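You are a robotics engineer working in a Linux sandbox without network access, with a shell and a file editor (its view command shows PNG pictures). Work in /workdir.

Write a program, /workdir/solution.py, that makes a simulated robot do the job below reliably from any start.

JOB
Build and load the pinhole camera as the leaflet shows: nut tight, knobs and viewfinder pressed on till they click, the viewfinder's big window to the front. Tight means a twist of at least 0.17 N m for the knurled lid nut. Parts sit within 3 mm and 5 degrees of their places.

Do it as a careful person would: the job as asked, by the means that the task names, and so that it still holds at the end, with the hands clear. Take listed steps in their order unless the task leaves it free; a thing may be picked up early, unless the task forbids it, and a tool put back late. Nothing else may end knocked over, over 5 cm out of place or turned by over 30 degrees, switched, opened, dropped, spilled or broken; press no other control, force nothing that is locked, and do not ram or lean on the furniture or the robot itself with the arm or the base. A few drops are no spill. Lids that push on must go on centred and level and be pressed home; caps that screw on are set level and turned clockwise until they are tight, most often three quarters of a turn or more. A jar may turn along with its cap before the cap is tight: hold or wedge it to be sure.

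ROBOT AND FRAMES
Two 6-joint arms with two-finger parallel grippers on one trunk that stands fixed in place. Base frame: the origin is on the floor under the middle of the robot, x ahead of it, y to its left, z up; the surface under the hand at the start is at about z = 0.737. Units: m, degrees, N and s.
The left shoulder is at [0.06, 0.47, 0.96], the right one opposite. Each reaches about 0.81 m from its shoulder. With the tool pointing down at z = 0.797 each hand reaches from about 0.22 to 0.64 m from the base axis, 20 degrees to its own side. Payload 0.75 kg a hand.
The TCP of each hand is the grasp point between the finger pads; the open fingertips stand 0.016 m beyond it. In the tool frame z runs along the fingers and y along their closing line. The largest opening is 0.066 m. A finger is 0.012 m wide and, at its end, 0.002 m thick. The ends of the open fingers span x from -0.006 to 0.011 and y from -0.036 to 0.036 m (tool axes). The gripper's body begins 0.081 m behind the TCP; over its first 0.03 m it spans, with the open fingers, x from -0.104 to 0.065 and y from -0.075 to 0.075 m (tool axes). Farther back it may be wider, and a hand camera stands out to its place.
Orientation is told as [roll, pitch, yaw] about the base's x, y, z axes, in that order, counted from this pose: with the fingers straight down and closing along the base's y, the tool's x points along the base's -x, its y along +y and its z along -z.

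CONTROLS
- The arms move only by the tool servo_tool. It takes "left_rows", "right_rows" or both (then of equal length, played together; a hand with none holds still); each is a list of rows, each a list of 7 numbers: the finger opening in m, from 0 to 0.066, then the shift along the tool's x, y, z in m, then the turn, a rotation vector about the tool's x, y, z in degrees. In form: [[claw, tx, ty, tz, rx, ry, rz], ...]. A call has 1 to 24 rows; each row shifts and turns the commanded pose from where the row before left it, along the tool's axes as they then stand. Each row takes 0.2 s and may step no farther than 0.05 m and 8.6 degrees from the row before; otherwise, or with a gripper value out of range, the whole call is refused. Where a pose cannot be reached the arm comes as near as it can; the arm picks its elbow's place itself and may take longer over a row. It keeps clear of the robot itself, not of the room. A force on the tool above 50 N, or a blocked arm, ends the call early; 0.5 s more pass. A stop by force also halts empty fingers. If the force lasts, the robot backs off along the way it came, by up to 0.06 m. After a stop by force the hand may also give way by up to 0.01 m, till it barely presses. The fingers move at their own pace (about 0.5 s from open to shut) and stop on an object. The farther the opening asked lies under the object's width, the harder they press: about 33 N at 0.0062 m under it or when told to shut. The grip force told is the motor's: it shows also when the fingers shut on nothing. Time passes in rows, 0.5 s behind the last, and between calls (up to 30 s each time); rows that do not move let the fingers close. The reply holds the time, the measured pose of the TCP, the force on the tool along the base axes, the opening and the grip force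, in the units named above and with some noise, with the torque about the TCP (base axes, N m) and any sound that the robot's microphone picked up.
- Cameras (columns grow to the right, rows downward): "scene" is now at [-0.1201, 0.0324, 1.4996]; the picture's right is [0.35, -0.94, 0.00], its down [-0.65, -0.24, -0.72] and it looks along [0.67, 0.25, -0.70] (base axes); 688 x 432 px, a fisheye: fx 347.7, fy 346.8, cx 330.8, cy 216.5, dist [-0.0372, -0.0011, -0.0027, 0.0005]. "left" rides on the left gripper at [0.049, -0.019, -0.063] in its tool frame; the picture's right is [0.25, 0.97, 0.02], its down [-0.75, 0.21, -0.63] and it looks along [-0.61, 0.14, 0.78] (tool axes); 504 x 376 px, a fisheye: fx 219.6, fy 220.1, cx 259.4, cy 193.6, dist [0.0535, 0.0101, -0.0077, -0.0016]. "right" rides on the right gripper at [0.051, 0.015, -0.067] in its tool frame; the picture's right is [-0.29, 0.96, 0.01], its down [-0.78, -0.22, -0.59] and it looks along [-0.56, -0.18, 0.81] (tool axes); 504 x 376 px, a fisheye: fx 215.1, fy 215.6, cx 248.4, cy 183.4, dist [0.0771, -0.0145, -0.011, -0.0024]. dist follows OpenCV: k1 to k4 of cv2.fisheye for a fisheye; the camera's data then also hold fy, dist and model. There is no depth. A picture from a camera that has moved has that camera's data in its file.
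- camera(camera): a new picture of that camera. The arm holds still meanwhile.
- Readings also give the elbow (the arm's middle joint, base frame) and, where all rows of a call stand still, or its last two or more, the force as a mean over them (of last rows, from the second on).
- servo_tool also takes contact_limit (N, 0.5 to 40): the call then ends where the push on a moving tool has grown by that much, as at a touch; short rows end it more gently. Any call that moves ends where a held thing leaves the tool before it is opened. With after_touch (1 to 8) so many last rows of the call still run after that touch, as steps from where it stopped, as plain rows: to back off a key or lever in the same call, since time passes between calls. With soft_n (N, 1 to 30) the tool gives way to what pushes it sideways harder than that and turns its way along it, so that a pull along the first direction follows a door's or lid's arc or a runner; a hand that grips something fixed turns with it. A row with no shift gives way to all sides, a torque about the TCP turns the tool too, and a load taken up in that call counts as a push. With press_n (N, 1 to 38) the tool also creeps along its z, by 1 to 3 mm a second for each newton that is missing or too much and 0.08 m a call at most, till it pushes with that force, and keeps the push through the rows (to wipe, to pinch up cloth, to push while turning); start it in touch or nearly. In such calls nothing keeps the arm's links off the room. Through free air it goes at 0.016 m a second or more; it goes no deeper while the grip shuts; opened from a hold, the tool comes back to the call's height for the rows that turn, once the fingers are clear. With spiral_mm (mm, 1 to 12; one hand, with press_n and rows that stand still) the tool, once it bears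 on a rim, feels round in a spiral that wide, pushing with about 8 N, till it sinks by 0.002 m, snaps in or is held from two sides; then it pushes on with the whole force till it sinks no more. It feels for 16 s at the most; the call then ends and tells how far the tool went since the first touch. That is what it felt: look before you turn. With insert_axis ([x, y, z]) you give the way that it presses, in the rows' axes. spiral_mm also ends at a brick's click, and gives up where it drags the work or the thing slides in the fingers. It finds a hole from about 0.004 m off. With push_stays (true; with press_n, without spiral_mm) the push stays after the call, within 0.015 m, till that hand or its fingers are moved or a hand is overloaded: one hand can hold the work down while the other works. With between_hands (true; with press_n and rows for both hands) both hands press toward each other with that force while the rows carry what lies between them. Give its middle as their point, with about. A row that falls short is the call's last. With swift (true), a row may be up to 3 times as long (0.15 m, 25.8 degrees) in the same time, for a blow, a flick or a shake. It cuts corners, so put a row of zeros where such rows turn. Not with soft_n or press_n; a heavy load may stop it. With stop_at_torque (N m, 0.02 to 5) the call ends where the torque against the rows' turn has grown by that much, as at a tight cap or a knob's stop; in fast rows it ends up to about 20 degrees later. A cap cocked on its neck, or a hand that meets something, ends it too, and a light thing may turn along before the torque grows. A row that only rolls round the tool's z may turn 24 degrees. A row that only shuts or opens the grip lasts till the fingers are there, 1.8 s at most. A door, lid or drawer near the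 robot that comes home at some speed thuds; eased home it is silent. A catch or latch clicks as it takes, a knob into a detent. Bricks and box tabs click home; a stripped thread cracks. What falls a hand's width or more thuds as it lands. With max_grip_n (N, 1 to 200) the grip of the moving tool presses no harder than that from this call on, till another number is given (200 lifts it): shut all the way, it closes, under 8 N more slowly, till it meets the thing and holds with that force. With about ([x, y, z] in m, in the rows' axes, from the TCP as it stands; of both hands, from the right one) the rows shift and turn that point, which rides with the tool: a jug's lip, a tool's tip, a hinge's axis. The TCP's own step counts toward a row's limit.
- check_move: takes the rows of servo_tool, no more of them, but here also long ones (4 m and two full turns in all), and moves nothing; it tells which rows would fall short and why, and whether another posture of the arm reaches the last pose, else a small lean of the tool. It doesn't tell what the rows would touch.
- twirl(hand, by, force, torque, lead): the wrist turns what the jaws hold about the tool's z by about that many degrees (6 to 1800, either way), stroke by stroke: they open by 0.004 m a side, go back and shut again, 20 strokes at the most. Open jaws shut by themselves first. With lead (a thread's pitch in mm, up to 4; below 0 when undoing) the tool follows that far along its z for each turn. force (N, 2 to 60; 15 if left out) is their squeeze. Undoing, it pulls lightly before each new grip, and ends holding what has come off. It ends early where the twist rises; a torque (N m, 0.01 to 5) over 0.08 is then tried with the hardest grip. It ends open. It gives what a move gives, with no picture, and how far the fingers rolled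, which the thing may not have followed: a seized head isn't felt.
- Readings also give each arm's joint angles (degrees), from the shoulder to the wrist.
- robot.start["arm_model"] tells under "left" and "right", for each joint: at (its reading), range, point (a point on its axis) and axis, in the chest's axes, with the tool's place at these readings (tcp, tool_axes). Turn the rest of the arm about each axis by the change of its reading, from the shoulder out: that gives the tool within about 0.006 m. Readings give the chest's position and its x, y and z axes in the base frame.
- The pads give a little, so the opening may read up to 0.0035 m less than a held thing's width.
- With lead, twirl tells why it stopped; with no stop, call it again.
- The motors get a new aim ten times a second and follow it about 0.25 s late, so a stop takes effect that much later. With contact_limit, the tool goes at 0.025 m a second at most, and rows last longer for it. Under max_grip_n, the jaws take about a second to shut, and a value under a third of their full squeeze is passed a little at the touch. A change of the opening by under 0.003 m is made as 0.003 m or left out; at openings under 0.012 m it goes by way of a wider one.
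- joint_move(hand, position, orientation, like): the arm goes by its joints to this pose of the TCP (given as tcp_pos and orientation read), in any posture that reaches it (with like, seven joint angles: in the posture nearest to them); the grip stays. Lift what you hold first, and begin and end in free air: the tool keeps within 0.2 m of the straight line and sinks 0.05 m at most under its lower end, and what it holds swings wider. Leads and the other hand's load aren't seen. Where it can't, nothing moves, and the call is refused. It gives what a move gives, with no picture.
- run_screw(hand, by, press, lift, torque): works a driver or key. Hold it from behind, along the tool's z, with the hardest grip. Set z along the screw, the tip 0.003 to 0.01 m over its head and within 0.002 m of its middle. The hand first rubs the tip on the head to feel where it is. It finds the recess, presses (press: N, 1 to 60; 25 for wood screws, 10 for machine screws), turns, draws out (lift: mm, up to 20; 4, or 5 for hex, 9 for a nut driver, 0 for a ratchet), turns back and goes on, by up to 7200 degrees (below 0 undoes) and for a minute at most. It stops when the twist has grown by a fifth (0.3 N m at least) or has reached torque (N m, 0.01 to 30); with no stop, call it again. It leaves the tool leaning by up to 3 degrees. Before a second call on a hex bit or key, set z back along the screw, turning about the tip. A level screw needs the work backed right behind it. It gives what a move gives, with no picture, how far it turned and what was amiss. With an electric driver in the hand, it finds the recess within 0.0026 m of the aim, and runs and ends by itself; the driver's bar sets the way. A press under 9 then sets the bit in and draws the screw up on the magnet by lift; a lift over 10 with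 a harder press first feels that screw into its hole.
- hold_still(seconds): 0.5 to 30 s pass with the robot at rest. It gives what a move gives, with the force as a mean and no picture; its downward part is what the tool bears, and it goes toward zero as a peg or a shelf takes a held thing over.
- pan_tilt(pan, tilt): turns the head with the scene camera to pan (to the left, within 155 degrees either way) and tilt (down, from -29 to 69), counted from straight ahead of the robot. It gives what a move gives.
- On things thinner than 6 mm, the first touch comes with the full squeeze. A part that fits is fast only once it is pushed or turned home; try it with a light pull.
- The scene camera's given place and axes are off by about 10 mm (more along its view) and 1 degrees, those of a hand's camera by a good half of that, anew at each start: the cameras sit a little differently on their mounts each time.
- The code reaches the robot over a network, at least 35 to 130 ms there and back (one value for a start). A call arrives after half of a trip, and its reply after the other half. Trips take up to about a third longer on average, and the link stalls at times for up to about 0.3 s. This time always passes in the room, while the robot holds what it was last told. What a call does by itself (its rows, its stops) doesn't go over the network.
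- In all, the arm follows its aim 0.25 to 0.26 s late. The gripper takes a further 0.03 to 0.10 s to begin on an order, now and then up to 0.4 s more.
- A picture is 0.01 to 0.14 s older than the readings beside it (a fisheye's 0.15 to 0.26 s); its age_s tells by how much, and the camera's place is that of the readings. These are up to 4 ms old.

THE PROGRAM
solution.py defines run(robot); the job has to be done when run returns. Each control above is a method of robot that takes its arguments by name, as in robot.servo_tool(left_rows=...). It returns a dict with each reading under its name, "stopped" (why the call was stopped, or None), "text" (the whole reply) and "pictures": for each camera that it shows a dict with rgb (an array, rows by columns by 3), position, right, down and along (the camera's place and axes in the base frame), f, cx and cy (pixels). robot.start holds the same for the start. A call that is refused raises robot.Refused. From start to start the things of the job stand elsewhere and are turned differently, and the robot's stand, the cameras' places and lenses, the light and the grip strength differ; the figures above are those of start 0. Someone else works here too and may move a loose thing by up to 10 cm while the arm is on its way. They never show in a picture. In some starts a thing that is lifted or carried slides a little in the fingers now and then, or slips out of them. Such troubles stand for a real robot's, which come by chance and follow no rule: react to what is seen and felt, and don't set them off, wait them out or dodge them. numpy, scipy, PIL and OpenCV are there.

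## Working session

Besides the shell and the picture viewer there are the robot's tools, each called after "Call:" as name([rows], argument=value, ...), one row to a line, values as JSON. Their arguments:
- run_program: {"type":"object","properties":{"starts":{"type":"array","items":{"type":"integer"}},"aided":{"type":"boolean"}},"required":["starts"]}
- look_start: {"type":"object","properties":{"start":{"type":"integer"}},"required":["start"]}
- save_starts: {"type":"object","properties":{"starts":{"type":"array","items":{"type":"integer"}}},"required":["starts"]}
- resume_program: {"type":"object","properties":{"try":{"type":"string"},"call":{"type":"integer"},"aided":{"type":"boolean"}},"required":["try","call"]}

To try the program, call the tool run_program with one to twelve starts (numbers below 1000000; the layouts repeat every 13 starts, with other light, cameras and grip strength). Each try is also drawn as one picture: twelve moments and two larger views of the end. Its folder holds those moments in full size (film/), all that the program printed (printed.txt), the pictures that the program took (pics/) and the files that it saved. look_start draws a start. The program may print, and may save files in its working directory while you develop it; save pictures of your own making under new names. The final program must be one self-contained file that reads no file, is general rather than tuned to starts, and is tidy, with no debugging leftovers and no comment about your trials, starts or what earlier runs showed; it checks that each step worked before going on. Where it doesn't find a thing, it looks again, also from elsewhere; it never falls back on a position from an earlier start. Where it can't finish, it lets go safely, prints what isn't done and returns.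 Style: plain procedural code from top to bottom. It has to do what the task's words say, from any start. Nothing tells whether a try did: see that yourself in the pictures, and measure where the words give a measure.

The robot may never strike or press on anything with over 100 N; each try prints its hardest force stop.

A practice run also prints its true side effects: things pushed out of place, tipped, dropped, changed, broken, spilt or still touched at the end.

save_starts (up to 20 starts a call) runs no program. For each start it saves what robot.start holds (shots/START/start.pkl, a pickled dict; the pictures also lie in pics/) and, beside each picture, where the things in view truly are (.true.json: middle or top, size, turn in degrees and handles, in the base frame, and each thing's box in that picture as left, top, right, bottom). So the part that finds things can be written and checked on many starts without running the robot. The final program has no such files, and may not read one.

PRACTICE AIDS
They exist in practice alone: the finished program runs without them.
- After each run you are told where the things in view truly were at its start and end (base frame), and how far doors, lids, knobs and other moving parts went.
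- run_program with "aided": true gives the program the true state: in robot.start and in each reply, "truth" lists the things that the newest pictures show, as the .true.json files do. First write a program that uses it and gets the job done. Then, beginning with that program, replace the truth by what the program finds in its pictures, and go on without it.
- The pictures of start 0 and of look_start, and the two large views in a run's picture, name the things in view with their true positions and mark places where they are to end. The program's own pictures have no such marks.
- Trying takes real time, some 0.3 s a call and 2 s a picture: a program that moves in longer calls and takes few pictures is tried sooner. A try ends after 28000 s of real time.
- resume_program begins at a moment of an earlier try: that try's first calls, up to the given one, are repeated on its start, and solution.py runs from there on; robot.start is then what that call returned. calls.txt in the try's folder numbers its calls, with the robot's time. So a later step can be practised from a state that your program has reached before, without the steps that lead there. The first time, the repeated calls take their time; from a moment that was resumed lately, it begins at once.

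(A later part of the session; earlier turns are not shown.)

```bash
cd /workdir && cat src/h_grasp.py src/i_handle.py
```

```text
# ---------------------------------------------------------------- choosing how to hold a part

PAD = np.array([3, 0, 15.4]) * MM                # the middle of the fingertips, in tool axes
ALL_ROUND = [(np.cos(a), np.sin(a), 0) for a in np.arange(0, 180, 15) * DEG]
GRIPS = {       # pinched point (mm), closing lines, width (mm), how far the tips reach past the point (mm), drawback
    "body": [((0, -2.5, 80), ALL_ROUND, 6, 6, 0)],
    "film": [((0, 0, 59), ALL_ROUND, 25, 6, 0), ((0, 0, 25), ALL_ROUND, 23.5, 6, 1)],
    "spool": [((0, 0, 61), ALL_ROUND, 25, 6, 0), ((0, 0, 25), ALL_ROUND, 13, 6, 1)],
    "mask": [((x, 0, 61), [Y], 3, 4.5, 0.03 * abs(x)) for x in (-28, -14, 0, 14, 28)] + [((x, 0, 25), [X], 6.6, 0.5, 3) for x in (-31.7, 31.7)],
    "plate": [((0, 0, 59), [Y], 1.6, 6, 0), ((0, 0, 25), [X], 30, 0, 3)],
    "shutter": [((0, 0, 63), [Y], 4, 4.5, 0), ((0, 0, 62), [X], 26, 5, 0.5), ((0, 0, 28), [X], 26, 1, 2)],
    "lid": [((x, 0, 5), [Y], 56, 3, 0.01 * abs(x)) for x in (-60, -28, 28, 60)] + [((-29, 0, 11.5), ALL_ROUND, 6.6, 2, 2)],
    "nut": [((0, 0, 6), ALL_ROUND, 22, 3, 0)],
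    "knob": [((0, 0, 23), ALL_ROUND, 22, 4, 0), ((0, 0, 7), ALL_ROUND, 6.4, 4, 0.2)],
    "finder": [((0, 0, 13), [X], 18, 5, 0), ((0, 0, 13), [Y], 26, 5, 0.1), ((0, 0, 10.5), [Z], 21, 3, 1)],
}
GRIPS["second knob"] = GRIPS["knob"]
SEATS = {       # in the leaflet's order: place on the body (mm), heights over it at which the part enters (mm), equal ways round
    "mask": ((0, 9.5, 6), [66], 2), "plate": ((0, -21.5, 6), [66], 2), "shutter": ((0, -30.55, 20), [52, 42], 1),
    "film": ((-56.1, 6, 6), [66], 24), "spool": ((56.1, 6, 6), [66], 24), "lid": ((0, 0, TOP), [19, 5.7], 1),
    "nut": ((0, -2.5, TOP + LID), [11], 24), "knob": ((-56.05, 5.9, TOP + LID - 15), [15], 24),
    "second knob": ((56.05, 5.9, TOP + LID - 15), [15], 24), "finder": ((-29, 0, TOP + LID), [6], 1),
}
INSIDE = ("mask", "plate", "film", "spool")
DROPPED_IN = (*INSIDE, "shutter")               # these slide the last of their way by their own weight
PRESSED_ON = ("knob", "second knob", "finder")
MOST_LEAN = 52 * DEG


def lean_of(pose):
    return angle_between(pose[:3, 2], -Z)


def all_grasps(job, name):
    """Every way to pinch a part: the tool's pose in the part's frame, the width pinched, and a drawback."""
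    grasps = []
    for point, closings, width, past, drawback in GRIPS[name]:
        for closing in np.vstack([closings, np.negative(closings)]):
            first = Y if abs(closing[2]) > 0.5 else -Z
            start = frame(np.cross(closing, first), closing, first, np.array(point) * job["scale"] * MM)
            for askew in (0,) if len(closings) > 1 else (0, -5, 5, -10, 10):
                for angle in np.arange(0, 360, 7.5):
                    pose = start @ turn(Y * angle * DEG) @ turn(X * askew * DEG) @ shift(past * MM * Z - PAD)
                    grasps.append({"pose": pose, "pinch": start[:3, 3], "closing": closing, "width": width * job["scale"] * MM,
                                   "drawback": drawback + 0.12 * abs(askew)})
    return grasps


def posture_cost(job, hand, pose, rise):
    """How awkward it is for an arm to work at a pose and up to a height over it (inf if it cannot)."""
    cost = 0.0
    for height in (0, rise):
        q = angles_for(job, hand, shift(height * Z) @ pose)
        if q is None:
            return np.inf
        to_limit = np.minimum(q - LOWEST, HIGHEST - q) / (np.array([10, 10, 20, 30, 25, 20]) * DEG)
        cost = max(cost, 0.6 * np.clip(1 - to_limit, 0, 1).max() + 0.15 * abs(q[3]) + 0.03 * abs(q[5]))
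    return cost


def hand_room(job, hand, pose, width, name):
    """The room that a hand at a pose leaves to all but one part; the wider parts of the hand count with a margin."""
    balls = hand_skin(job, hand, width)
    balls[:, 3] += np.clip(0.08 * (PAD[2] - balls[:, 2]), 0, 5 * MM)
    balls = carried(pose, balls)
    return min(clearance(job, balls, (name,)), room_clearance(job, balls[balls[:, 3] > 2 * MM]))


def crowding_cost(room):
    return np.inf if room < 0 else max(0.0, 1 - room / (5 * MM))


def fits_round(job, hand, name, grasp):
    balls = carried(grasp["pose"], hand_skin(job, hand, grasp["width"] + 3 * MM))
    return (distance_to(job["shapes"][name], np.eye(4), balls[:, :3]) - balls[:, 3]).min() > -2.5 * MM


def pick_options(job, hand, name, pose):
    """The grasps with which a hand can reach a part at a pose, with their costs, cheapest first."""
    options = []
    for grasp in all_grasps(job, name):
        tool = pose @ grasp["pose"]
        if lean_of(tool) < MOST_LEAN:
            options.append((grasp["drawback"] + 1.5 * lean_of(tool) + posture_cost(job, hand, tool, 0.03), grasp))
    return sorted([option for option in options if option[0] < np.inf], key=lambda option: option[0])


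def pick_opening(job, hand, name, pose, grasp):
    """The opening with which to come down on a part, and the cost of the crowding there."""
    if not fits_round(job, hand, name, grasp):
        return np.inf, OPEN
    openings = [(extra, min(OPEN, grasp["width"] + spare * MM)) for extra, spare in ((0, 22), (0.15, 14), (0.5, 8))]
    return min((extra + crowding_cost(hand_room(job, hand, pose @ grasp["pose"], width, name)), width) for extra, width in openings)


def seat_poses(job, name):
    """The equally good poses of a part in the body's frame."""
    place, _, ways = SEATS[name]
    poses = [shift(np.array(place) * job["scale"] * MM) @ turn(Z * 2 * np.pi * k / ways) for k in range(ways)]
    if name == "nut":
        poses += [pose @ shift(2 * job["shapes"][name]["middle"]) @ turn(X * np.pi) for pose in poses]
    return poses


def best_seating(job, hand, name, grasp):
    """The cheapest way to bring a part so held to its seat: cost, seat pose in the body's frame, height of release."""
    rise = SEATS[name][1][0] * job["scale"] * MM + 0.012
    options = []
    for seat in seat_poses(job, name):
        tool = job["places"]["body"] @ seat @ grasp["pose"]
        if lean_of(tool) < (20 * DEG if name in PRESSED_ON else MOST_LEAN):
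            options.append((lean_of(tool) + posture_cost(job, hand, tool, rise), seat, tool))
    best = (np.inf, None, 0.0)
    for cost, seat, tool in sorted(options, key=lambda option: option[0]):
        for drop in np.array((0, 3, 6, 9, 12, 15, 18, 22, 27, 33) if name in DROPPED_IN else (0, 2)) * MM:
            if cost + 25 * drop < best[0] and hand_room(job, hand, shift(drop * Z) @ tool, release_opening(grasp["width"]), name) > MM:
                best = (cost + 25 * drop, seat, drop)
    return best


def release_opening(width):
    return float(np.clip(width + 7 * MM, 0.0125, OPEN))


def plan_grasp(job, name, pose, then_seat=True, hands=HANDS):
    """The best hand, grasp and opening for picking a part up at a pose and, if asked, seating it. None if there is none."""
    least, plan = np.inf, None
    for hand in hands:
        for cost, grasp in pick_options(job, hand, name, pose):
            if cost > least - 0.1:
                break
            crowding, opening = pick_opening(job, hand, name, pose, grasp)
            cost += crowding
            if then_seat and cost < least:
                cost += best_seating(job, hand, name, grasp)[0] if grasp["drawback"] < 2 else np.inf
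            if cost < least:
                least, plan = cost, {**grasp, "hand": hand, "opening": opening, "cost": cost}
    return plan
# ---------------------------------------------------------------- picking up and setting down

def freedom(pose, shifts, turns, about=(0, 0, 0), axes=np.eye(3)):
    """Steps (mm and degrees, along given axes) that a pose may take; the turns are about a point of its own frame."""
    lever = -pose[:3, :3] @ about
    steps = [np.append(axis * size * MM, 0 * X) for axis, size in zip(axes.T, shifts)]
    return np.array(steps + [np.append(np.cross(axis, lever), axis) * size * DEG for axis, size in zip(axes.T, turns)]).T


def surroundings(job, name):
    """All other things, as (shape, pose) pairs."""
    held = {job[hand]["holds"]: tool_pose(job, hand) @ job[hand]["held"] for hand in HANDS if job[hand]["holds"]}
    return [(job["shapes"][other], pose) for other, pose in {**job["places"], **held}.items() if other != name]


def refit(job, views, name, pose, steps, enough=0.7, tries=8):
    """The best fit of a thing's edges near a pose, from several starts if the first is poor."""
    best = None
    for guess in np.random.default_rng(1).normal(size=(tries, steps.shape[1])) * np.linspace(0, 1.5, tries)[:, None] ** 0.5:
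        found = fit_edges(views, job["shapes"][name], moved(pose, steps @ guess), steps, surroundings(job, name), (10, 6, 3, 2), pose)
        if best is None or found["share"] > best["share"] + 0.02:
            best = found
        if best["share"] > enough:
            break
    return best


def update_place(job, views, name, spread=4):
    """Fit a resting thing near its known place, and keep the fit if it is good."""
    pose = job["places"][name]
    tilt = 2 if name in SLIDES else 0.4
    found = refit(job, views, name, pose, freedom(pose, (spread, spread, 1.5 * len(views)), (tilt, tilt, spread)))
    note("  place", name, found["share"], found["count"], gap(pose, found["pose"])[:3] / MM, gap(pose, found["pose"])[3:] / DEG)
    if found["share"] > SEEN:
        job["places"][name] = found["pose"]
    return found["share"] > SEEN


def update_held(job, views, hand):
    """Fit the pose of the held part in the fingers, and keep the fit if it is good."""
    arm, tool = job[hand], tool_pose(job, hand)
    pose = tool @ arm["held"]
    steps = freedom(pose, (2.5, 0.4, 1.5), (2.5, 3, 1), apply(inv(arm["held"]), PAD - 4 * MM * Z), tool[:3, :3])
    found = refit(job, views, arm["holds"], pose, steps, 0.6)
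    note("  held", arm["holds"], found["share"], found["count"], gap(arm["held"], inv(tool) @ found["pose"])[:3] / MM, gap(arm["held"], inv(tool) @ found["pose"])[3:] / DEG)
    if found["share"] > 0.8 * SEEN:
        arm["held"] = inv(tool) @ found["pose"]
    return found["share"] > 0.8 * SEEN


def squeezed(held, grasp):
    """The pose in the tool that a part takes when the pads centre and square it."""
    pinch = apply(held, grasp["pinch"])
    closing = held[:3, :3] @ grasp["closing"]
    return shift(pinch * (1, 0, 1)) @ turn(np.cross(closing, Y)) @ shift(-pinch) @ held


def close_on(job, hand, name, grasp, pose):
    """Shut the fingers on a part at a pose. Gives whether they hold it."""
    arm = job[hand]
    set_claw(job, hand, 0)
    pause(job, hand, 2)
    note("  closed", name, arm["width"] / MM, grasp["width"] / MM, gap(inv(grasp["pose"]), inv(tool_pose(job, hand)) @ pose)[:3] / MM)
    if abs(arm["width"] + 1.5 * MM - grasp["width"]) > 4 * MM:
        return False
    arm.update(holds=name, held=squeezed(inv(tool_pose(job, hand)) @ pose, grasp), held_width=grasp["width"], grip_width=arm["width"])
    job["places"].pop(name, None)
    return True


def rise(job, hand, height):
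    return glide(job, hand, shift(height * Z) @ tool_pose(job, hand), 0.01)


def look_down_on(job, hand, name, above):
    """Go to a posture over a part and fit its place to two pictures, taken with the hand turned differently."""
    views = []
    for spin in sorted((80 * DEG, -80 * DEG, 50 * DEG, -50 * DEG), key=lambda spin: (-abs(spin), abs(above[5] + spin))):
        turned = above + np.eye(6)[5] * spin
        if abs(turned[5]) < HIGHEST[5] and arm_clearance(job, hand, turned) > 8 * MM and travel(job, hand, turned):
            views.append(snap(job, hand))
            break
    return travel(job, hand, above) and update_place(job, views + [snap(job, hand)], name)


def pick(job, name, plan):
    """Pick a part up as planned, checking its place from just above. Gives whether the hand holds it."""
    hand = plan["hand"]
    park(job, OTHER[hand])
    if not look_down_on(job, hand, name, angles_for(job, hand, shift(0.03 * Z) @ job["places"][name] @ plan["pose"])):
        return False
    pose = job["places"][name]
    goal = pose @ plan["pose"]
    set_claw(job, hand, plan["opening"])
    glide(job, hand, shift(0.018 * Z) @ goal, 0.008)
    settle(job, hand, shift(0.018 * Z) @ goal, PAD, 1.2 * MM, 0, 3 * MM, 5)
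    glide(job, hand, shift(2 * MM * Z) @ goal, 0.005)
    settle(job, hand, goal, PAD, 1.2 * MM, 0, 1.1 * MM, 6)
    taken = close_on(job, hand, name, plan, pose)
    if not taken:
        set_claw(job, hand, plan["opening"])
    rise(job, hand, 0.012 if name == "body" else 0.03)
    return taken


def let_go(job, hand, height=0.035):
    """Open the fingers a little, lift the hand clear and open it wide."""
    arm = job[hand]
    set_claw(job, hand, release_opening(arm["held_width"]))
    arm["holds"] = None
    rise(job, hand, height)
    set_claw(job, hand, OPEN)


def set_down(job, hand, pose):
    """Stand the held thing on the table at a pose."""
    arm = job[hand]
    name, goal = arm["holds"], pose @ inv(arm["held"])
    above = angles_for(job, hand, shift(0.012 * Z) @ goal, 5 * DEG)
    if above is None or not travel(job, hand, above):
        return False
    settle(job, hand, shift(0.008 * Z) @ goal, PAD, 2 * MM, 0, 2 * MM, 3)
    glide(job, hand, shift(-3 * MM * Z) @ goal, 0.003, learn=False)
    job["places"][name] = shift(gap(goal, tool_pose(job, hand))[:3] * (1, 1, 0)) @ pose
    let_go(job, hand)
    return True


def free_spots(job, hand, name, pose, grasp, wanted):
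    """Places on the table, nearest to a wanted one first, where a hand can stand a part that now rests at a pose."""
    upright = shift(*-pose[:2, 3], job["table"] - part_skin(job, name, pose)[:, 2].min()) @ pose
    points = np.mgrid[0.27:0.62:0.03, -0.5:0.51:0.03].reshape(2, -1).T
    for x, y in points[np.argsort(np.linalg.norm(points - wanted, axis=1))]:
        spots = [shift(x, y, 0) @ turn(Z * yaw * DEG) @ upright for yaw in range(0, 360, 30)]
        costs = [posture_cost(job, hand, spot @ grasp["pose"], 0.03) for spot in spots]
        for cost, spot in sorted(zip(costs, spots), key=lambda option: option[0])[:3]:
            skin = part_skin(job, name, spot)
            if cost < np.inf and skin[:, 0].min() > 0.26 and clearance(job, skin, (name,)) > 0.035 and not at_work_spot(skin):
                if hand_room(job, hand, spot @ grasp["pose"], release_opening(grasp["width"]), name) > 0.008:
                    yield spot


def at_work_spot(points):
    """Whether points lie where the body is worked on."""
    return bool(np.all(np.abs(apply(inv(WORK_SPOT), points[:, :3])[:, :2]) < (0.115, 0.06), 1).any())


def move_part(job, name, wanted=None):
    """Stand a part somewhere else: near a wanted place, or else within easy reach. Gives whether that worked."""
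    pose = job["places"][name]
    plan = plan_grasp(job, name, pose, False)
    if plan is None:
        return False
    hand = plan["hand"]
    spot = next(free_spots(job, hand, name, pose, plan, wanted or (0.38, -0.2 * SIDE[hand])), None)
    note("move", name, hand, plan["cost"], None if spot is None else spot[:3, 3] / MM)
    return spot is not None and pick(job, name, plan) and set_down(job, hand, spot)


WORK_SPOT = shift(0.33, 0, 0) @ turn(Z * -75 * DEG)
SEEN = 0.45
SLIDES = ("mask", "plate", "shutter")
```

```bash
cd /workdir && cat src/j_seat.py src/k_fasten.py dev/exp_common.py dev/exp_m1.py dev/harness.py build.py n
```

```text
# ---------------------------------------------------------------- guiding a held part into its seat

def body_in(job, view):
    """The body's pose as one view shows it, or None."""
    body = job["places"]["body"]
    found = refit(job, [view], "body", body, freedom(body, (3, 3, 2), (0.5, 0.5, 2), TOP * MM * Z))
    return found["pose"] if found["share"] > SEEN and found["count"] * found["share"] > 70 else None


def sight(job, hand, point):
    """Measure how the held part lies against the body, in two pictures that the other hand takes from different sides."""
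    arm, other = job[hand], OTHER[hand]
    outward = heading(point - SHOULDER[other])
    now = heading(point - apply(tool_pose(job, other), job[other]["mount"][:3, 3]))
    bearings = sorted((outward + SIDE[other] * side * DEG for side in (-10, 70)), key=lambda bearing: abs(wrap(bearing - now)))
    views = [snap(job, hand)] if arm["width"] > 0.012 else []
    views += [look_at(job, other, point, 0.15, 30 * DEG, bearing, ("body",), 0.016) for bearing in bearings]
    bodies = [view and body_in(job, view) for view in views]
    if sum(body is not None for body in bodies) < 2:
        note("  sight: too few views")
        return False
    before = job["places"]["body"]
    job["places"]["body"] = [body for body in bodies if body is not None][-1]
    views = [{**view, "pose": job["places"]["body"] @ inv(body) @ view["pose"]} for view, body in zip(views, bodies) if body is not None]
    tool = tool_pose(job, hand)
    steps = freedom(tool @ arm["held"], (2, 2, 2), (2.5, 3, 1), apply(inv(arm["held"]), PAD), tool[:3, :3])
    found = refit(job, views, arm["holds"], tool @ arm["held"], steps, 0.65, 16)
    note("  sight", len(views), found["share"], gap(arm["held"], inv(tool) @ found["pose"]) / UNITS, "body", (gap(before, job["places"]["body"]) / UNITS)[[0, 1, 5]])
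    if found["share"] > SEEN:
        arm["held"] = inv(tool) @ found["pose"]
    return found["share"] > SEEN


def tool_for(job, hand, seat, height):
    """The tool pose that holds the part at a height over its seat."""
    return job["places"]["body"] @ shift(height * Z) @ seat @ inv(job[hand]["held"])


def rub(job, hand, goal, point, spread, depth):
    """Bear lightly on what is under a point of the tool and rub about till it has sunk by a depth. Gives whether it has."""
    sink(job, hand, landing(job, hand, goal, point)[0] + depth + 2.3 * MM)
    for attempt in range(11):
        height, miss, slopes = landing(job, hand, goal, point)
        note("   rub", height / MM, (miss / UNITS)[[0, 1, 5]], job[hand]["torques"][1])
        if height < -depth or attempt == 10:
            return height < -depth
        step = wrist_step(slopes, miss + job["dice"].uniform(-1.7, 1.7, 6) * spread * (1 + attempt / 10) * (1, 1, 0, 0, 0, 20))
        step += np.sign(step) * job["dice"].uniform(0.1 * DEG, 0.35 * DEG, 6)
        step[1] = -(height + depth + 2.3 * MM + 0.2 * MM * attempt) / slopes[2, 1]
        drive(job, hand, [job[hand]["q"] + step], joints=step != 0, learn=False)


def feel_in(job, hand, goal, point, spread):
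    """Land the held part on the mouth of its seat a few times till it drops in. Gives whether it did."""
    for _ in range(3):
        settle(job, hand, moved(goal, job["dice"].normal(size=6) * spread * (0.5, 0.5, 0, 0, 0, 5)), point, 0.5 * MM, 6 * MM, 3 * MM, 12)
        note("   hover", landing(job, hand, goal, point)[0] / MM, landing(job, hand, goal, point)[1] / UNITS)
        if rub(job, hand, goal, point, spread, 2.2 * MM):
            return True
        sink(job, hand, landing(job, hand, goal, point)[0] - 6 * MM)
    return False


def off_seat(job, hand, seat):
    """The step from its seat to where the held part is, in the body's axes."""
    return gap(seat, inv(job["places"]["body"]) @ tool_pose(job, hand) @ job[hand]["held"])


def enter(job, hand, seat):
    """Carry the held part to its seat and get its foot in. Gives whether it is seen to be in."""
    arm, name = job[hand], job[hand]["holds"]
    entries = np.array(SEATS[name][1]) * job["scale"] * MM
    mouth = apply(job["places"]["body"], seat[:3, 3] + (entries[0] + 0.008) * Z)
    if not travel(job, hand, angles_for(job, hand, tool_for(job, hand, seat, entries[0] + 0.014), 5 * DEG)):
        return False
    for attempt in range(4):
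        settle(job, hand, tool_for(job, hand, seat, entries[0]), arm["held"][:3, 3], 3 * MM, 11 * MM, 4 * MM)
        if not sight(job, hand, mouth):
            continue
        settle(job, hand, tool_for(job, hand, seat, entries[0]), arm["held"][:3, 3], 2 * MM, 10 * MM, 4 * MM)
        if all(feel_in(job, hand, tool_for(job, hand, seat, entry), arm["held"][:3, 3], (0.3 + 0.25 * attempt) * MM) for entry in entries):
            sink(job, hand, off_seat(job, hand, seat)[2] - entries[-1] + 7 * MM)
            sight(job, hand, mouth)
            off = off_seat(job, hand, seat)
            note("  entered", off / UNITS, entries / MM)
            if length(off[:2]) < 4 * MM and length(off[3:5]) < 5 * DEG and off[2] < entries[-1] - min(3.5 * MM, 0.3 * entries[-1]):
                return True
        rise(job, hand, entries[0] + 0.01 - off_seat(job, hand, seat)[2])
    return False


def lower(job, hand, seat, height):
    """Slide the held part down to a height over its seat, rubbing where it sticks. Gives whether it got there."""
    start = off_seat(job, hand, seat)[2]
    for level in np.linspace(start, height, int(abs(start - height) / 0.011) + 2)[1:]:
        glide(job, hand, tool_for(job, hand, seat, level), 0.003, learn=False)
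        note("  lower", level / MM, off_seat(job, hand, seat) / UNITS, job[hand]["torques"][1])
        if off_seat(job, hand, seat)[2] > level + 5 * MM:
            if not rub(job, hand, tool_for(job, hand, seat, level + 5 * MM), job[hand]["held"][:3, 3], 0.5 * MM, 0):
                return False
    return True


def tamp(job, hand, name, tool):
    """Push a part that was let go in its seat down with the fingertips, feeling whether its top lies low enough."""
    top = np.array(SEATS[name][0]) * job["scale"] * MM + job["shapes"][name]["high"] * Z
    aside = 16 * MM * np.sign(apply(inv(job["places"]["body"]), SHOULDER[hand])[0]) * X * (name == "mask")
    goal = shift(apply(job["places"]["body"], top + aside + 2 * MM * Z) - apply(tool, PAD)) @ tool
    goal = shift(5 * MM * np.sin(lean_of(tool)) * Z) @ goal
    set_claw(job, hand, 0 if name in SLIDES else 0.014)
    for _ in range(2):
        glide(job, hand, shift(8 * MM * Z) @ goal, 0.004, learn=False)
        settle(job, hand, goal, PAD, MM, 7 * MM, 4 * MM, 6)
        down = rub(job, hand, goal, PAD, MM, 0)
        rise(job, hand, 0.02)
        if down:
            break
    set_claw(job, hand, OPEN)
    return down


def drop_in(job, hand, seat, drop):
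    """Lower a slide or a reel that has entered, let it go just over its seat and see that it is down."""
    arm, name = job[hand], job[hand]["holds"]
    if not lower(job, hand, seat, drop + 2 * MM):
        return False
    tool = tool_for(job, hand, seat, drop)
    if name not in SLIDES:
        settle(job, hand, tool, apply(arm["held"], job["shapes"][name]["high"] * Z), 0.5 * MM, MM, 2 * MM)
    let_go(job, hand, 0.02)
    update_place(job, [snap(job, hand)], "body")
    return tamp(job, hand, name, tool)


def lay_on(job, hand, seat, height):
    """Let a part that has entered down to less than a height over its seat, and leave it there."""
    if not rub(job, hand, tool_for(job, hand, seat, height), job[hand]["held"][:3, 3], 0.5 * MM, 0):
        return False
    let_go(job, hand)
    return True


UNITS = np.repeat([MM, DEG], 3)
# ---------------------------------------------------------------- the nut and the parts that click on

def reach_to(job, hand, goal, within=1.5 * MM):
    """Move the fingertips straight to a pose at any lean, and correct the miss a few times."""
    glide(job, hand, goal, 0.006)
    for _ in range(5):
        miss = gap(tool_pose(job, hand) @ shift(PAD), goal @ shift(PAD))
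        if length(miss[:3]) < within:
            break
        slopes = arm_jacobian(hand, job[hand]["q"] + job[hand]["offsets"], PAD) * np.repeat([1, 0.05], 3)[:, None]
        step = np.linalg.solve(slopes.T @ slopes + np.diag([9e-3, 2e-2, 3e-3, 1e-4, 1e-4, 1e-5]), slopes.T @ (miss * np.repeat([1, 0.05], 3)))
        drive(job, hand, [job[hand]["q"] + step], joints=np.abs(step) * np.linalg.norm(slopes, axis=0) > 0.4 * within)


def steady_body(job, hand):
    """Take hold of the body's nearer end, from the side. Gives whether the hand has it."""
    body, size = job["places"]["body"], job["scale"] * MM
    end = np.sign(apply(inv(body), SHOULDER[hand])[0])
    for lean, spin in [(lean, spin) for lean in (65, 72, 58, 50) for spin in (0, 180)]:
        grasp = shift(np.array([62 * end, 0, 48]) * size) @ tool_axes(heading(-end * X), lean * DEG, spin * DEG) @ shift(-PAD)
        outside = angles_for(job, hand, body @ grasp @ shift(-0.04 * Z))
        if angles_for(job, hand, body @ grasp) is None or outside is None or arm_clearance(job, hand, outside) < 5 * MM:
            continue
        if travel(job, hand, outside):
            update_place(job, [snap(job, hand)], "body")
            reach_to(job, hand, job["places"]["body"] @ grasp @ shift(-0.022 * Z))
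            reach_to(job, hand, job["places"]["body"] @ grasp, 2.5 * MM)
            set_claw(job, hand, 0)
            pause(job, hand, 2)
            note("  steady", lean, spin, job[hand]["width"] / MM)
            return abs(job[hand]["width"] - 55 * size) < 4 * MM
    return False


def leave_body(job, hand):
    set_claw(job, hand, OPEN)
    glide(job, hand, tool_pose(job, hand) @ shift(-0.045 * Z), 0.006)


def tighten_nut(job):
    """Hold the body with one hand and screw the nut down with the other. Gives whether it is tight."""
    hand, helper = "right", "left"
    arm = job[hand]
    on_stud = shift(np.array(SEATS["nut"][0]) * job["scale"] * MM + (PAD[2] + 4.5 * MM) * Z) @ tool_axes(0, 0, 90 * DEG)
    park(job, helper)
    if not look_down_on(job, hand, "body", angles_for(job, hand, shift(0.03 * Z) @ job["places"]["body"] @ on_stud)):
        return False
    if not steady_body(job, helper):
        return False
    update_place(job, [snap(job, hand)], "body")
    goal = job["places"]["body"] @ on_stud
    set_claw(job, hand, 0.033)
    glide(job, hand, shift(0.012 * Z) @ goal, 0.006)
    for _ in range(5):
        settle(job, hand, goal, PAD * Z, 0.6 * MM, 0, 1.2 * MM, 14)
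        note("  nut", landing(job, hand, goal, PAD * Z)[0] / MM, landing(job, hand, goal, PAD * Z)[1] / UNITS)
        reply = take_reading(job, job["robot"].twirl(hand=hand, by=360, force=15, torque=0.25))
        arm["claw"] = 0.033
        find_aim(job, hand)
        note("  twirl", reply["stopped"], landing(job, hand, goal, PAD * Z)[0] / MM, landing(job, hand, goal, PAD * Z)[1] / UNITS, snap(job, hand) and rel_truth(job, "nut"))
        glide(job, hand, goal, 0.006)
    rise(job, hand, 0.03)
    set_claw(job, hand, OPEN)
    leave_body(job, helper)
    return True


def press(job, hand):
    """Push straight down with the fingertips, harder and harder, till something snaps. Gives whether it did."""
    arm = job[hand]
    start, heard = arm["aim_q"], len(job["sounds"])
    lead = -arm_jacobian(hand, arm["q"] + arm["offsets"], PAD)[2] / STIFFNESS
    for force in range(3, 46, 3):
        went = send(job, hand, [start + lead * force] * 3, 0.006)
        snapped = any(word in sound for sound in job["sounds"][heard:] for word in ("snap", "click"))
        note("   press", force, job["reading"].get(hand + "_mean force"), apply(inv(job["places"]["body"]) @ tool_pose(job, hand), PAD) / MM)
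        if snapped or not went or job["reading"][hand + "_mean force"][2] > 41:
            break
    drive(job, hand, [arm["q"]], 0.01, learn=False)
    return snapped


def press_on(job, hand, seat):
    """Press a knob or the viewfinder that has entered home, and let it go. Gives whether it clicked."""
    rub(job, hand, tool_for(job, hand, seat, 3 * MM), job[hand]["held"][:3, 3], 0.4 * MM, 0)
    snapped = press(job, hand)
    let_go(job, hand)
    return snapped
def true_places(job):
    off = np.zeros(3)
    for n in DEV['truth']:
        if n in job['shapes'] and n != 'leaflet' and n not in job['places'] and n not in job['fitted'] and n not in [job[h]['holds'] for h in HANDS]:
            job['places'][n] = true_pose(job, n)

def seek_body(job, view, sig):
    rng = np.random.default_rng(0); best = None
    for k in range(40):
        T0 = moved(job['places']['body'], np.r_[rng.normal(0, sig, 3), 0, 0, 0] * (k > 0))
        f = fit_edges([view], job['shapes']['body'], T0, np.diag([.02] * 3 + [.1] * 3), reaches=(24, 16, 10, 5, 3, 2) if k else (8, 5, 3, 2))
        if best is None or f['share'] > best['share']: best = f
        if f['share'] > .68: break
    return best

def dev_calibrate(job, looks):
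    for h in HANDS:
        park(job, OTHER[h]); DEV['tag'] = 'body'
        for k, (b, s, d) in enumerate(looks):
            p = apply(job['places']['body'], (0, 0, .055))
            v = look_at(job, h, p, d, s * DEG, heading(p - SHOULDER[h]) + b * DEG, ('body',), .03)
            if v is None: note('no view', h, k); continue
            f = seek_body(job, v, .012); true_places(job)
            if f['share'] > .55: note_body(job, v, f); r = calibrate(job)
    note('calibrated', job['scale'], job['table'], float(np.std(r)))

def dev_start(robot):
    job = new_job(robot); true_places(job)
    for h in HANDS: park(job, h)
    robot.pan_tilt(pan=0, tilt=45); snap(job, 'scene'); true_places(job)
    dev_calibrate(job, ((0, 60, .26), (60, 60, .22), (120, 65, .2), (30, 40, .22), (-60, 45, .2), (-120, 65, .2)))
    off = apply(job['places']['body'], np.array([0, -4, 45.5]) * MM * job['scale']) - DEV['truth']['body']['centre']
    for n in job['places']:
        if n != 'body': job['places'][n] = shift(off) @ job['places'][n]
    return job

def checkpoint(job, label):
    DEV['states'][label] = (DEV['n'], light(job), copy.deepcopy(DEV['truth'])); note('CHECKPOINT', label)

def restore(robot, blob):
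    import base64, zlib
    n, job, truth = pickle.loads(zlib.decompress(base64.b64decode(blob)))
    DEV['truth'] = truth; job['robot'] = robot; set_scale(job, job['scale']); job['reading'] = robot.start
    return job

def rel_truth(job, name):
    b, t = DEV['truth']['body'], DEV['truth'][name]
    B = shift(b['centre']) @ turn(Z * b['yaw'] * DEG) @ shift(np.array([0, 4, -45.5]) * MM * job['scale'])
    note('TRUE', name, apply(inv(B), t['centre']) / MM / job['scale'], 'yaw', t['yaw'] - b['yaw'], 'tilt', t['tilt'], 'foot', (t['foot_top_z'][0] - b['foot_top_z'][0]) / MM, 'body', b['centre'], b['yaw'])
def state(job, hand, seat, tag):
    a = job[hand]; r = job['reading']
    note('  ', tag, off_seat(job, hand, seat) / UNITS, 'lead', (a['aim_q'] - a['q']) / DEG, 'F', r.get(hand + '_mean force', r[hand + '_force']), 'Tz', r[hand + '_ft_torque'][2], 'w', a['width'] / MM, 'q6', a['q'][5] / DEG)

def insert(job, hand):
    arm = job[hand]; name = arm['holds']; o = OTHER[hand]
    cost, seat, drop = best_seating(job, hand, name, {'pose': inv(arm['held']), 'width': arm['held_width']})
    note('seat', name, cost, drop)
    if not enter(job, hand, seat): return False
    elif name in DROPPED_IN: ok = drop_in(job, hand, seat, drop)
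    elif name == 'lid': ok = lay_on(job, hand, seat, 1.5 * MM)
    elif name == 'nut': ok = lay_on(job, hand, seat, 5 * MM) and tighten_nut(job)
    else: ok = press_on(job, hand, seat)
    job['fitted'].append(name); set_scale(job, job['scale'])
    update_place(job, [snap(job, hand)], 'body'); rel_truth(job, name); note('done', name, ok)
    return ok

def main(robot):
    job = dev_start(robot)
    for n in list(job['places']):
        if n in SEATS and at_work_spot(part_skin(job, n, job['places'][n])): note('room', n, move_part(job, n))
    plan = plan_grasp(job, 'body', job['places']['body'], False); DEV['tag'] = 'body'
    note('plan', plan['hand'], plan['cost'], pick(job, 'body', plan))
    h = plan['hand']; v = snap(job, h); update_held(job, [v], h)
    note('set', set_down(job, h, shift(job['table'] * Z) @ WORK_SPOT))
    job['stand'] += 1
    dev_calibrate(job, ((0, 70, .19), (100, 70, .16), (-100, 70, .16), (-10, 30, .2), (70, 30, .17)))
    for name in list(SEATS)[3:]:
        DEV['tag'] = name
        plan = plan_grasp(job, name, job['places'][name])
        if plan is None: move_part(job, name); plan = plan_grasp(job, name, job['places'][name])
        if plan is None: note('no plan', name); continue
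        note('plan', name, plan['hand'], plan['cost'], lean_of(job['places'][name] @ plan['pose']) / DEG)
        if not pick(job, name, plan): note('no pick'); continue
        if not insert(job, plan['hand']): break

# ================= dev harness
import pickle, time, traceback, copy
np.set_printoptions(suppress=True, linewidth=200, precision=2)
NAMES = {'pinhole camera body': 'body', 'film roll': 'film', 'empty spool': 'spool', 'frame mask': 'mask', 'pinhole plate': 'plate',
         'shutter slide': 'shutter', 'camera lid': 'lid', 'knurled lid nut': 'nut', 'winding knob': 'knob', 'viewfinder': 'finder',
         'slide holder': 'slide holder', 'knob holder': 'knob holder', 'camera leaflet': 'leaflet'}
DEV = {'n': 0, 'views': [], 'calls': [], 'truth': {}, 'notes': [], 'tag': None, 'states': {}}

class Spy:
    def __init__(s, robot):
        s.r = robot; s.start = robot.start; s.Refused = robot.Refused; s.see(robot.start)
    def see(s, r):
        DEV['last_truth'] = r.get('truth')
        for t in r.get('truth') or []:
            n = NAMES.get(t['name'], t['name'])
            if n == 'knob':
                d = {k: length(np.array(DEV['truth'][k]['centre']) - t['centre']) if k in DEV['truth'] else 0.02 for k in ('knob', 'second knob')}
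                n = min(d, key=d.get)
            DEV['truth'][n] = t
    def __getattr__(s, name):
        def call(**kw):
            r = getattr(s.r, name)(**kw); DEV['n'] += 1; s.see(r)
            DEV['calls'].append((DEV['n'], name, kw, {k: v for k, v in r.items() if k != 'pictures'}))
            odd = {k: v for k, v in r.items() if k not in s.start and 'mean force' not in k and 'joints allow' not in k and k not in ('truth', 'taken', 'stops so far')}
            if odd: note('  REPLY', name, str(odd)[:400])
            return r
        return call

def note(*a):
    DEV['notes'].append('%d %s' % (DEV['n'], ' '.join(('%.3g' % x if isinstance(x, float) else str(x)) for x in a)))

def light(job):
    return copy.deepcopy({k: v for k, v in job.items() if k not in ('robot', 'shapes', 'reading', 'views')})

_make_view = make_view
def make_view(job, camera, picture):
    v = _make_view(job, camera, picture); v['n'] = DEV['n']
    st = light(job)
    DEV['views'].append({'n': DEV['n'], 'camera': camera, 'tag': DEV['tag'], 'picture': {k: x for k, x in picture.items() if k != 'rgb'}, 'job': st, 'truth': DEV['last_truth']})
    return v

def true_pose(job, name, t=None):
    t = t or DEV['truth'][name]
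    return shift(t['centre']) @ turn(Z * t['yaw'] * DEG) @ turn(X * (np.pi if t['tilt'] > 150 else 0)) @ shift(-job['shapes'][name]['middle'])

def run(robot):
    t0 = time.process_time()
    try:
        main(Spy(robot))
    except Exception:
        print(traceback.format_exc()[-1500:])
    note('cpu', time.process_time() - t0)
    open('notes.txt', 'w').write('\n'.join(DEV['notes']) + '\n')
    pickle.dump(DEV, open('dev.pkl', 'wb'))

import sys,glob
src=''.join(open(f).read().rstrip('\n')+'\n\n\n' for f in sorted(glob.glob('/workdir/src/*.py')))
if len(sys.argv)>1:
    src=src.replace('def run(robot)','def main(robot)')+open('/workdir/dev/harness.py').read()
    for f in sys.argv[1:]:
        if f!='dev': src+=open(f).read()
else:
    import re
    src='\n'.join(l for l in src.split('\n') if not re.match(r'\s*note\(',l)).rstrip('\n')+'\n'
compile(src,'solution.py','exec')
open('/workdir/solution.py','w').write(src);print(src.count('\n'),'lines')
#!/usr/bin/env python3
# ./n 019_5 [from [to [exclude-regex]]]
import sys,glob,re
d=sorted(glob.glob('/workdir/runs/'+sys.argv[1].replace('_','_start')))[-1]
A=sys.argv[2:]+[None]*3
def f(m):
    return '['+' '.join(('%.1f'%float(x)).replace('-0.0','0').replace('.0','') if re.match(r'^-?[\d.]+(e-?\d+)?$',x) else x for x in m.group(1).replace(',',' ').split())+']'
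for l in open(d+'/notes.txt').read().split('\n'):
    k=l.split(' ')[0]
    if not k.isdigit() or "'taken'" in l or re.search(r"{'stops so far': '[^']*'}",l) or not int(A[0] or 0)<=int(k)<=int(A[1] or 1e9) or (A[2] and re.search(A[2],l)): continue
    print(re.sub(' +',' ',re.sub(r'\[([^\[\]]*)\]',f,l)))
if not A[1]: print(open(d+'/printed.txt').read(),end='')
```

```bash
cd /workdir && cat dev/w.py dev/sv.py dev/zv.py dev/ed.py lay.py; ./n 020_5 0 9999 'rub|hover|lower|press' | tail -60
```

```text
import sys,glob,pickle,time,json,os;sys.path.insert(0,'/workdir/dev')
for f in sorted(glob.glob('/workdir/src/*.py')): exec(compile(open(f).read(),f,'exec'))
_mv=make_view
exec(open('/workdir/dev/harness.py').read())
make_view=_mv
def note(*a): print(' '.join(('%.3g' % x if isinstance(x, float) else str(x)) for x in a))
from tile import tile
_s=open('/workdir/dev/v.py').read()
exec(_s[_s.index('def draw'):_s.index('def tpose')]+_s[_s.index('def refine'):]);F6=np.diag([.02]*3+[.1]*3)
def load(d):
    if not os.path.isdir(d): d=sorted(glob.glob('/workdir/runs/'+d.replace('_','_start')))[-1]
    D=pickle.load(open(d+'/dev.pkl','rb'));D['dir']=d
    for c in('left','right','scene'):
        fs=sorted(glob.glob(d+'/pics/*_%s.png'%c),key=lambda f:int(os.path.basename(f).split('_')[0]));k=0
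        for r in D['views']:
            if r['camera']==c:
                if r['n']>0:k+=1
                r['file']=fs[k] if k<len(fs) else None
    return D
def jobat(D,rec,final=False):
    job=copy.deepcopy(rec['job'])
    if final:
        last=D['views'][-1]['job']
        for h in HANDS:
            for k in('offsets','mount','fingers_seen'):job[h][k]=last[h][k]
        for k in('table','scale','scene_error'):job[k]=last[k]
    set_scale(job,job['scale']);return job
def getview(D,rec,final=False):
    if isinstance(rec,int): rec=[r for r in D['views'] if r['n']>=rec][0]
    job=jobat(D,rec,final)
    rgb=np.ascontiguousarray(cv2.imread(rec['file'])[...,::-1])
    v=make_view(job,rec['camera'],{**rec['picture'],'rgb':rgb});v.update(n=rec['n'],tag=rec['tag'],truth=rec['truth'])
    return job,v
def pic(v,gam=.6,label=None,flip=True):
    im=(255*(v['rgb'][...,::-1]/255.)**gam).astype(np.uint8)
    if flip and v['camera']!='scene':im=im[::-1,::-1]
    im=im.copy();cv2.putText(im,label or '%s %s'%(v['n'],v['tag']),(3,14),0,.5,(0,255,0),1);return im
def virt(v,target,half,n=300,gam=.6,label=None,asp=1):
    p=v['pose'][:3,3];a=unit(np.array(target)-p);r=unit(np.cross(a,Z));d=np.cross(a,r)
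    u,w=np.meshgrid(np.linspace(-half,half,n),np.linspace(-half*asp,half*asp,int(n*asp)))
    uv=project(v,np.array(target)+u[...,None]*r+w[...,None]*d).astype(np.float32)
    im=cv2.remap(np.ascontiguousarray(v['image'][...,::-1]),uv[...,0],uv[...,1],cv2.INTER_CUBIC)
    im=(255*np.clip(im*.85,0,1)**gam).astype(np.uint8)
    if label:cv2.putText(im,label,(3,14),0,.45,(0,120,0),1)
    return im
if os.path.exists('/tmp/a.png'):os.remove('/tmp/a.png')
RUNS=['012_1']+['013_%d'%k for k in(0,2,3,4,5,6,7,8,9,10,11,12)];RUNS[0],RUNS[1]=RUNS[1],RUNS[0]
def truthat(D,n,name):
    best=None
    for k,_,_,r in D['calls']:
        for t in r.get('truth') or []:
            if NAMES.get(t['name'])==name and (best is None or abs(k-n)<best[0]):best=(abs(k-n),t)
def offset(D):
    job=jobat(D,D['views'][-1]);return apply(job['places']['body'],np.array([0,-4,45.5])*MM*job['scale'])-D['truth']['body']['centre']
exec(open('/workdir/dev/w.py').read())
# sv.py RUN cols scale n[:half[:name]]...   overlay with the program's beliefs
D=load(sys.argv[1]);ims=[]
if len(sys.argv)<5:print([(r['n'],r['camera'][0],r['tag']) for r in D['views']]);sys.exit()
for a in sys.argv[4:]:
    a=a.split(':');job,v=getview(D,int(a[0]));lab='%s %s'%(v['n'],v['tag'])
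    if len(a)>1:
        P={**job['places'],**{job[h]['holds']:tool_pose(job,h)@job[h]['held'] for h in HANDS if job[h]['holds']}}
        p=apply(job['places']['body'],(0,0,.075)) if len(a)<3 else apply(tool_pose(job,a[2]),PAD) if a[2] in HANDS else apply(P[a[2]],job['shapes'][a[2]]['middle'])
        ims.append(virt(v,p,float(a[1])*MM,504,.6,lab,376/504));continue
    im=draw(v,surroundings(job,None),1,None,flip=False)
    e=cv2.Canny((v['free']*255).astype(np.uint8),50,100)>0;im[e]=(0,200,255)
    if v['camera']!='scene':im=im[::-1,::-1].copy()
    cv2.putText(im,lab,(3,14),0,.5,(0,255,0),1);ims.append(im)
tile(ims,int(sys.argv[2]),s=float(sys.argv[3]))
exec(open('/workdir/dev/w.py').read())
# zv.py RUN half_mm name n...  : zoomed views with the believed outline of name (belief taken from the next view after the last n)
D=load(sys.argv[1]);half=float(sys.argv[2])*MM;name=sys.argv[3];ims=[]
def zoom(job,v,name,pose,half,n=330,others=None):
    c=apply(pose,job['shapes'][name]['middle']);im=virt(v,c,half,n,.6,'%s %s'%(v['n'],v['camera'][0]))
    p=v['pose'][:3,3];a=unit(c-p);r=unit(np.cross(a,Z));d=np.cross(a,r)
    for x in apply(pose,outline(v,job['shapes'][name],pose,surroundings(job,name) if others is None else others)[0]):
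        w=x-p;w=w/(w@a)*length(c-p);cv2.circle(im,(int((w@r/half+1)*n/2),int((w@d/half+1)*n/2)),1,(255,0,255),-1)
    return im
for a in sys.argv[4:]:
    job,v=getview(D,int(a));P={**job['places'],**{job[h]['holds']:tool_pose(job,h)@job[h]['held'] for h in HANDS if job[h]['holds']}}
    ims.append(zoom(job,v,name,P[name] if name in P else job['places']['body']@seat_poses(job,name)[0],half))
tile(ims,min(4,len(ims)))
import os;os.chdir('/workdir')
def sub(f,*pairs):
    s=open(f).read()
    for a,b in zip(pairs[::2],pairs[1::2]):
        assert a in s,(f,a); s=s.replace(a,b)
    open(f,'w').write(s)
def between(f,a,b,new):
    s=open(f).read();i=s.index(a);j=s.index(b,i) if b else len(s);open(f,'w').write(s[:i]+new+s[j:])
import json,pickle,sys
ab={'pinhole camera body':'body','film roll':'film','empty spool':'spool','frame mask':'mask','pinhole plate':'plate','shutter slide':'shut','camera lid':'lid','knurled lid nut':'nut','winding knob':'knob','viewfinder':'vf','slide holder':'SH','knob holder':'KH'}
for s in map(int,sys.argv[1:]):
    T=json.load(open(f'shots/{s}/pics/000_scene.true.json'))['things']
    print(s,'L',T[0]['size'][0],'z',T[0]['foot_top_z'][0],' | '.join('%s %d,%d y%d%s'%(ab.get(t['name'],t['name']),t['centre'][0]*1000,t['centre'][1]*1000,t['yaw'],(' T%d'%t['tilt'] if t['tilt']>4 else '')) for t in T))
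146 place spool 0.979 366 [-0.5 -0.8 1.9] [-0.1 0 0]
155 closed spool 22.1 24.1 [1 -0.2 -0.8]
156 seat spool 0.686 0.015
165 sight 3 0.767 [0.9 -1.5 -0.1 0.5 -0.3 0] body [-1.3 0.5 0.4]
199 sight 3 0.768 [-3.7 -3 0.4 2.6 -4.3 -0.1] body [-1.2 -3.6 0.4]
199 entered [-0.1 -0.8 58.9 -0.6 -5.1 -0.8] [63.5]
212 sight 3 0.85 [-1.4 1.2 0.5 -1.5 -0.6 0] body [1 -0.3 0.2]
236 sight 3 0.788 [0.6 -0.7 -0.1 0.2 0.2 0] body [-1 0.4 -0.2]
236 entered [-0.6 0.7 58 0.1 -0.2 0.4] [63.5]
248 place body 0.931 396 [3.3 -2.2 0.6] [-0.2 -0.1 0]
260 place body 0.905 403 [-0.3 1.9 0] [0 -0.2 0.4]
260 TRUE spool [55.4 8.2 37.2] yaw 36 tilt 0 foot 6 body [0.3 0 0.8] -74
260 done spool True
260 plan lid right 0.666 0
266 place lid 0.852 510 [-2.9 -1.6 -1.1] [-0.2 0 -0.1]
275 closed lid 52.9 53.9 [-0.8 -0.4 0.1]
276 seat lid 0.0799 0
285 sight 2 0.925 [1.2 0.4 0.8 0.5 -0.4 0.5] body [0.2 0.6 -0.6]
299 sight 2 0.947 [-1.4 -0.1 -0.5 0.2 -0.1 -0.8] body [0 -1.9 0.7]
299 entered [0.1 -0.3 1.1 -1.2 -0.7 0.2] [18.3 5.5]
304 place body 0.756 245 [-0.3 0 0.5] [-0.3 -0.2 0]
304 TRUE lid [0.2 0.3 78.8] yaw 0 tilt 0 foot 70 body [0.3 0 0.8] -73
304 done lid True
304 plan nut right 1.28 22.5
311 place nut 0.028 285 [-3.2 4 2.1] [0 -0.1 0]
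311 no pick
311 plan knob right 0.403 7.5
315 place knob 0.99 160 [-2.6 -1.6 -1] [0.3 0.1 0]
321 closed knob 19.6 21.2 [-0.6 0.2 -0.4]
322 seat knob 0.139 0
331 sight 3 0.708 [-0.2 0.4 1.4 1.6 1.4 0] body [0.2 1.2 -0.3]
343 sight 3 0.835 [0.9 0.1 -1.3 -0.9 -1 0] body [-0.7 -1.4 0.6]
343 entered [0.5 -0.2 7.4 -0.6 1 -0.5] [14.4]
350 REPLY servo_tool {'heard': 'snap'}
355 place body 0.732 567 [0.4 -1.1 0.2] [0.7 0.3 0.7]
355 TRUE knob [-55.6 6.4 79.8] yaw 44 tilt 0 foot 64 body [0.3 0 0.8] -72
355 done knob True
355 plan second knob right 0.104 0
361 place second knob 0.991 168 [-2.5 -2.4 -1.4] [0 0.1 0]
367 closed second knob 19.6 21.2 [0.8 0.4 0.1]
368 seat second knob 0.00979 0
377 sight 3 0.803 [-1.3 0.5 -1.4 -0.2 0.9 0] body [-0.6 0 -0.5]
390 sight 3 0.915 [0.7 -0.5 -0.2 0.6 -1.5 0] body [-1 -2 -0.5]
390 entered [-0.4 0 8.8 0.4 0.8 0.9] [14.4]
397 REPLY servo_tool {'heard': 'snap'}
402 place body 0.799 459 [-0.2 -0.3 0.6] [0.8 0.1 -0.5]
402 TRUE second knob [267.3 91.2 52.8] yaw -4 tilt 0 foot 37 body [0.3 0 0.8] -74
402 done second knob True
402 plan finder left 0.861 7.5
407 place finder 0.743 574 [-0.5 -0.8 0.3] [0.3 0.6 -0.5]
419 closed finder 24.6 25 [-0.9 -2 -2]
420 seat finder 0.127 0
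431 sight 3 0.769 [0.6 -1.2 -1.4 2.1 -1.2 -0.1] body [-2 1.3 -0.3]
446 sight 3 0.81 [-0.9 -0.5 1 -0.8 0.1 -0.3] body [0.8 -1 0.4]
446 entered [0.2 0.2 1.4 0 1 0.4] [5.8]
453 REPLY servo_tool {'heard': 'snap'}
458 place body 0.766 438 [1.8 0.1 1.4] [-0.5 -0.2 0]
458 TRUE finder [-29.4 -1 91.2] yaw 1 tilt 0 foot 77 body [0.3 0 0.8] -74
458 done finder True
458 cpu 33.3
```

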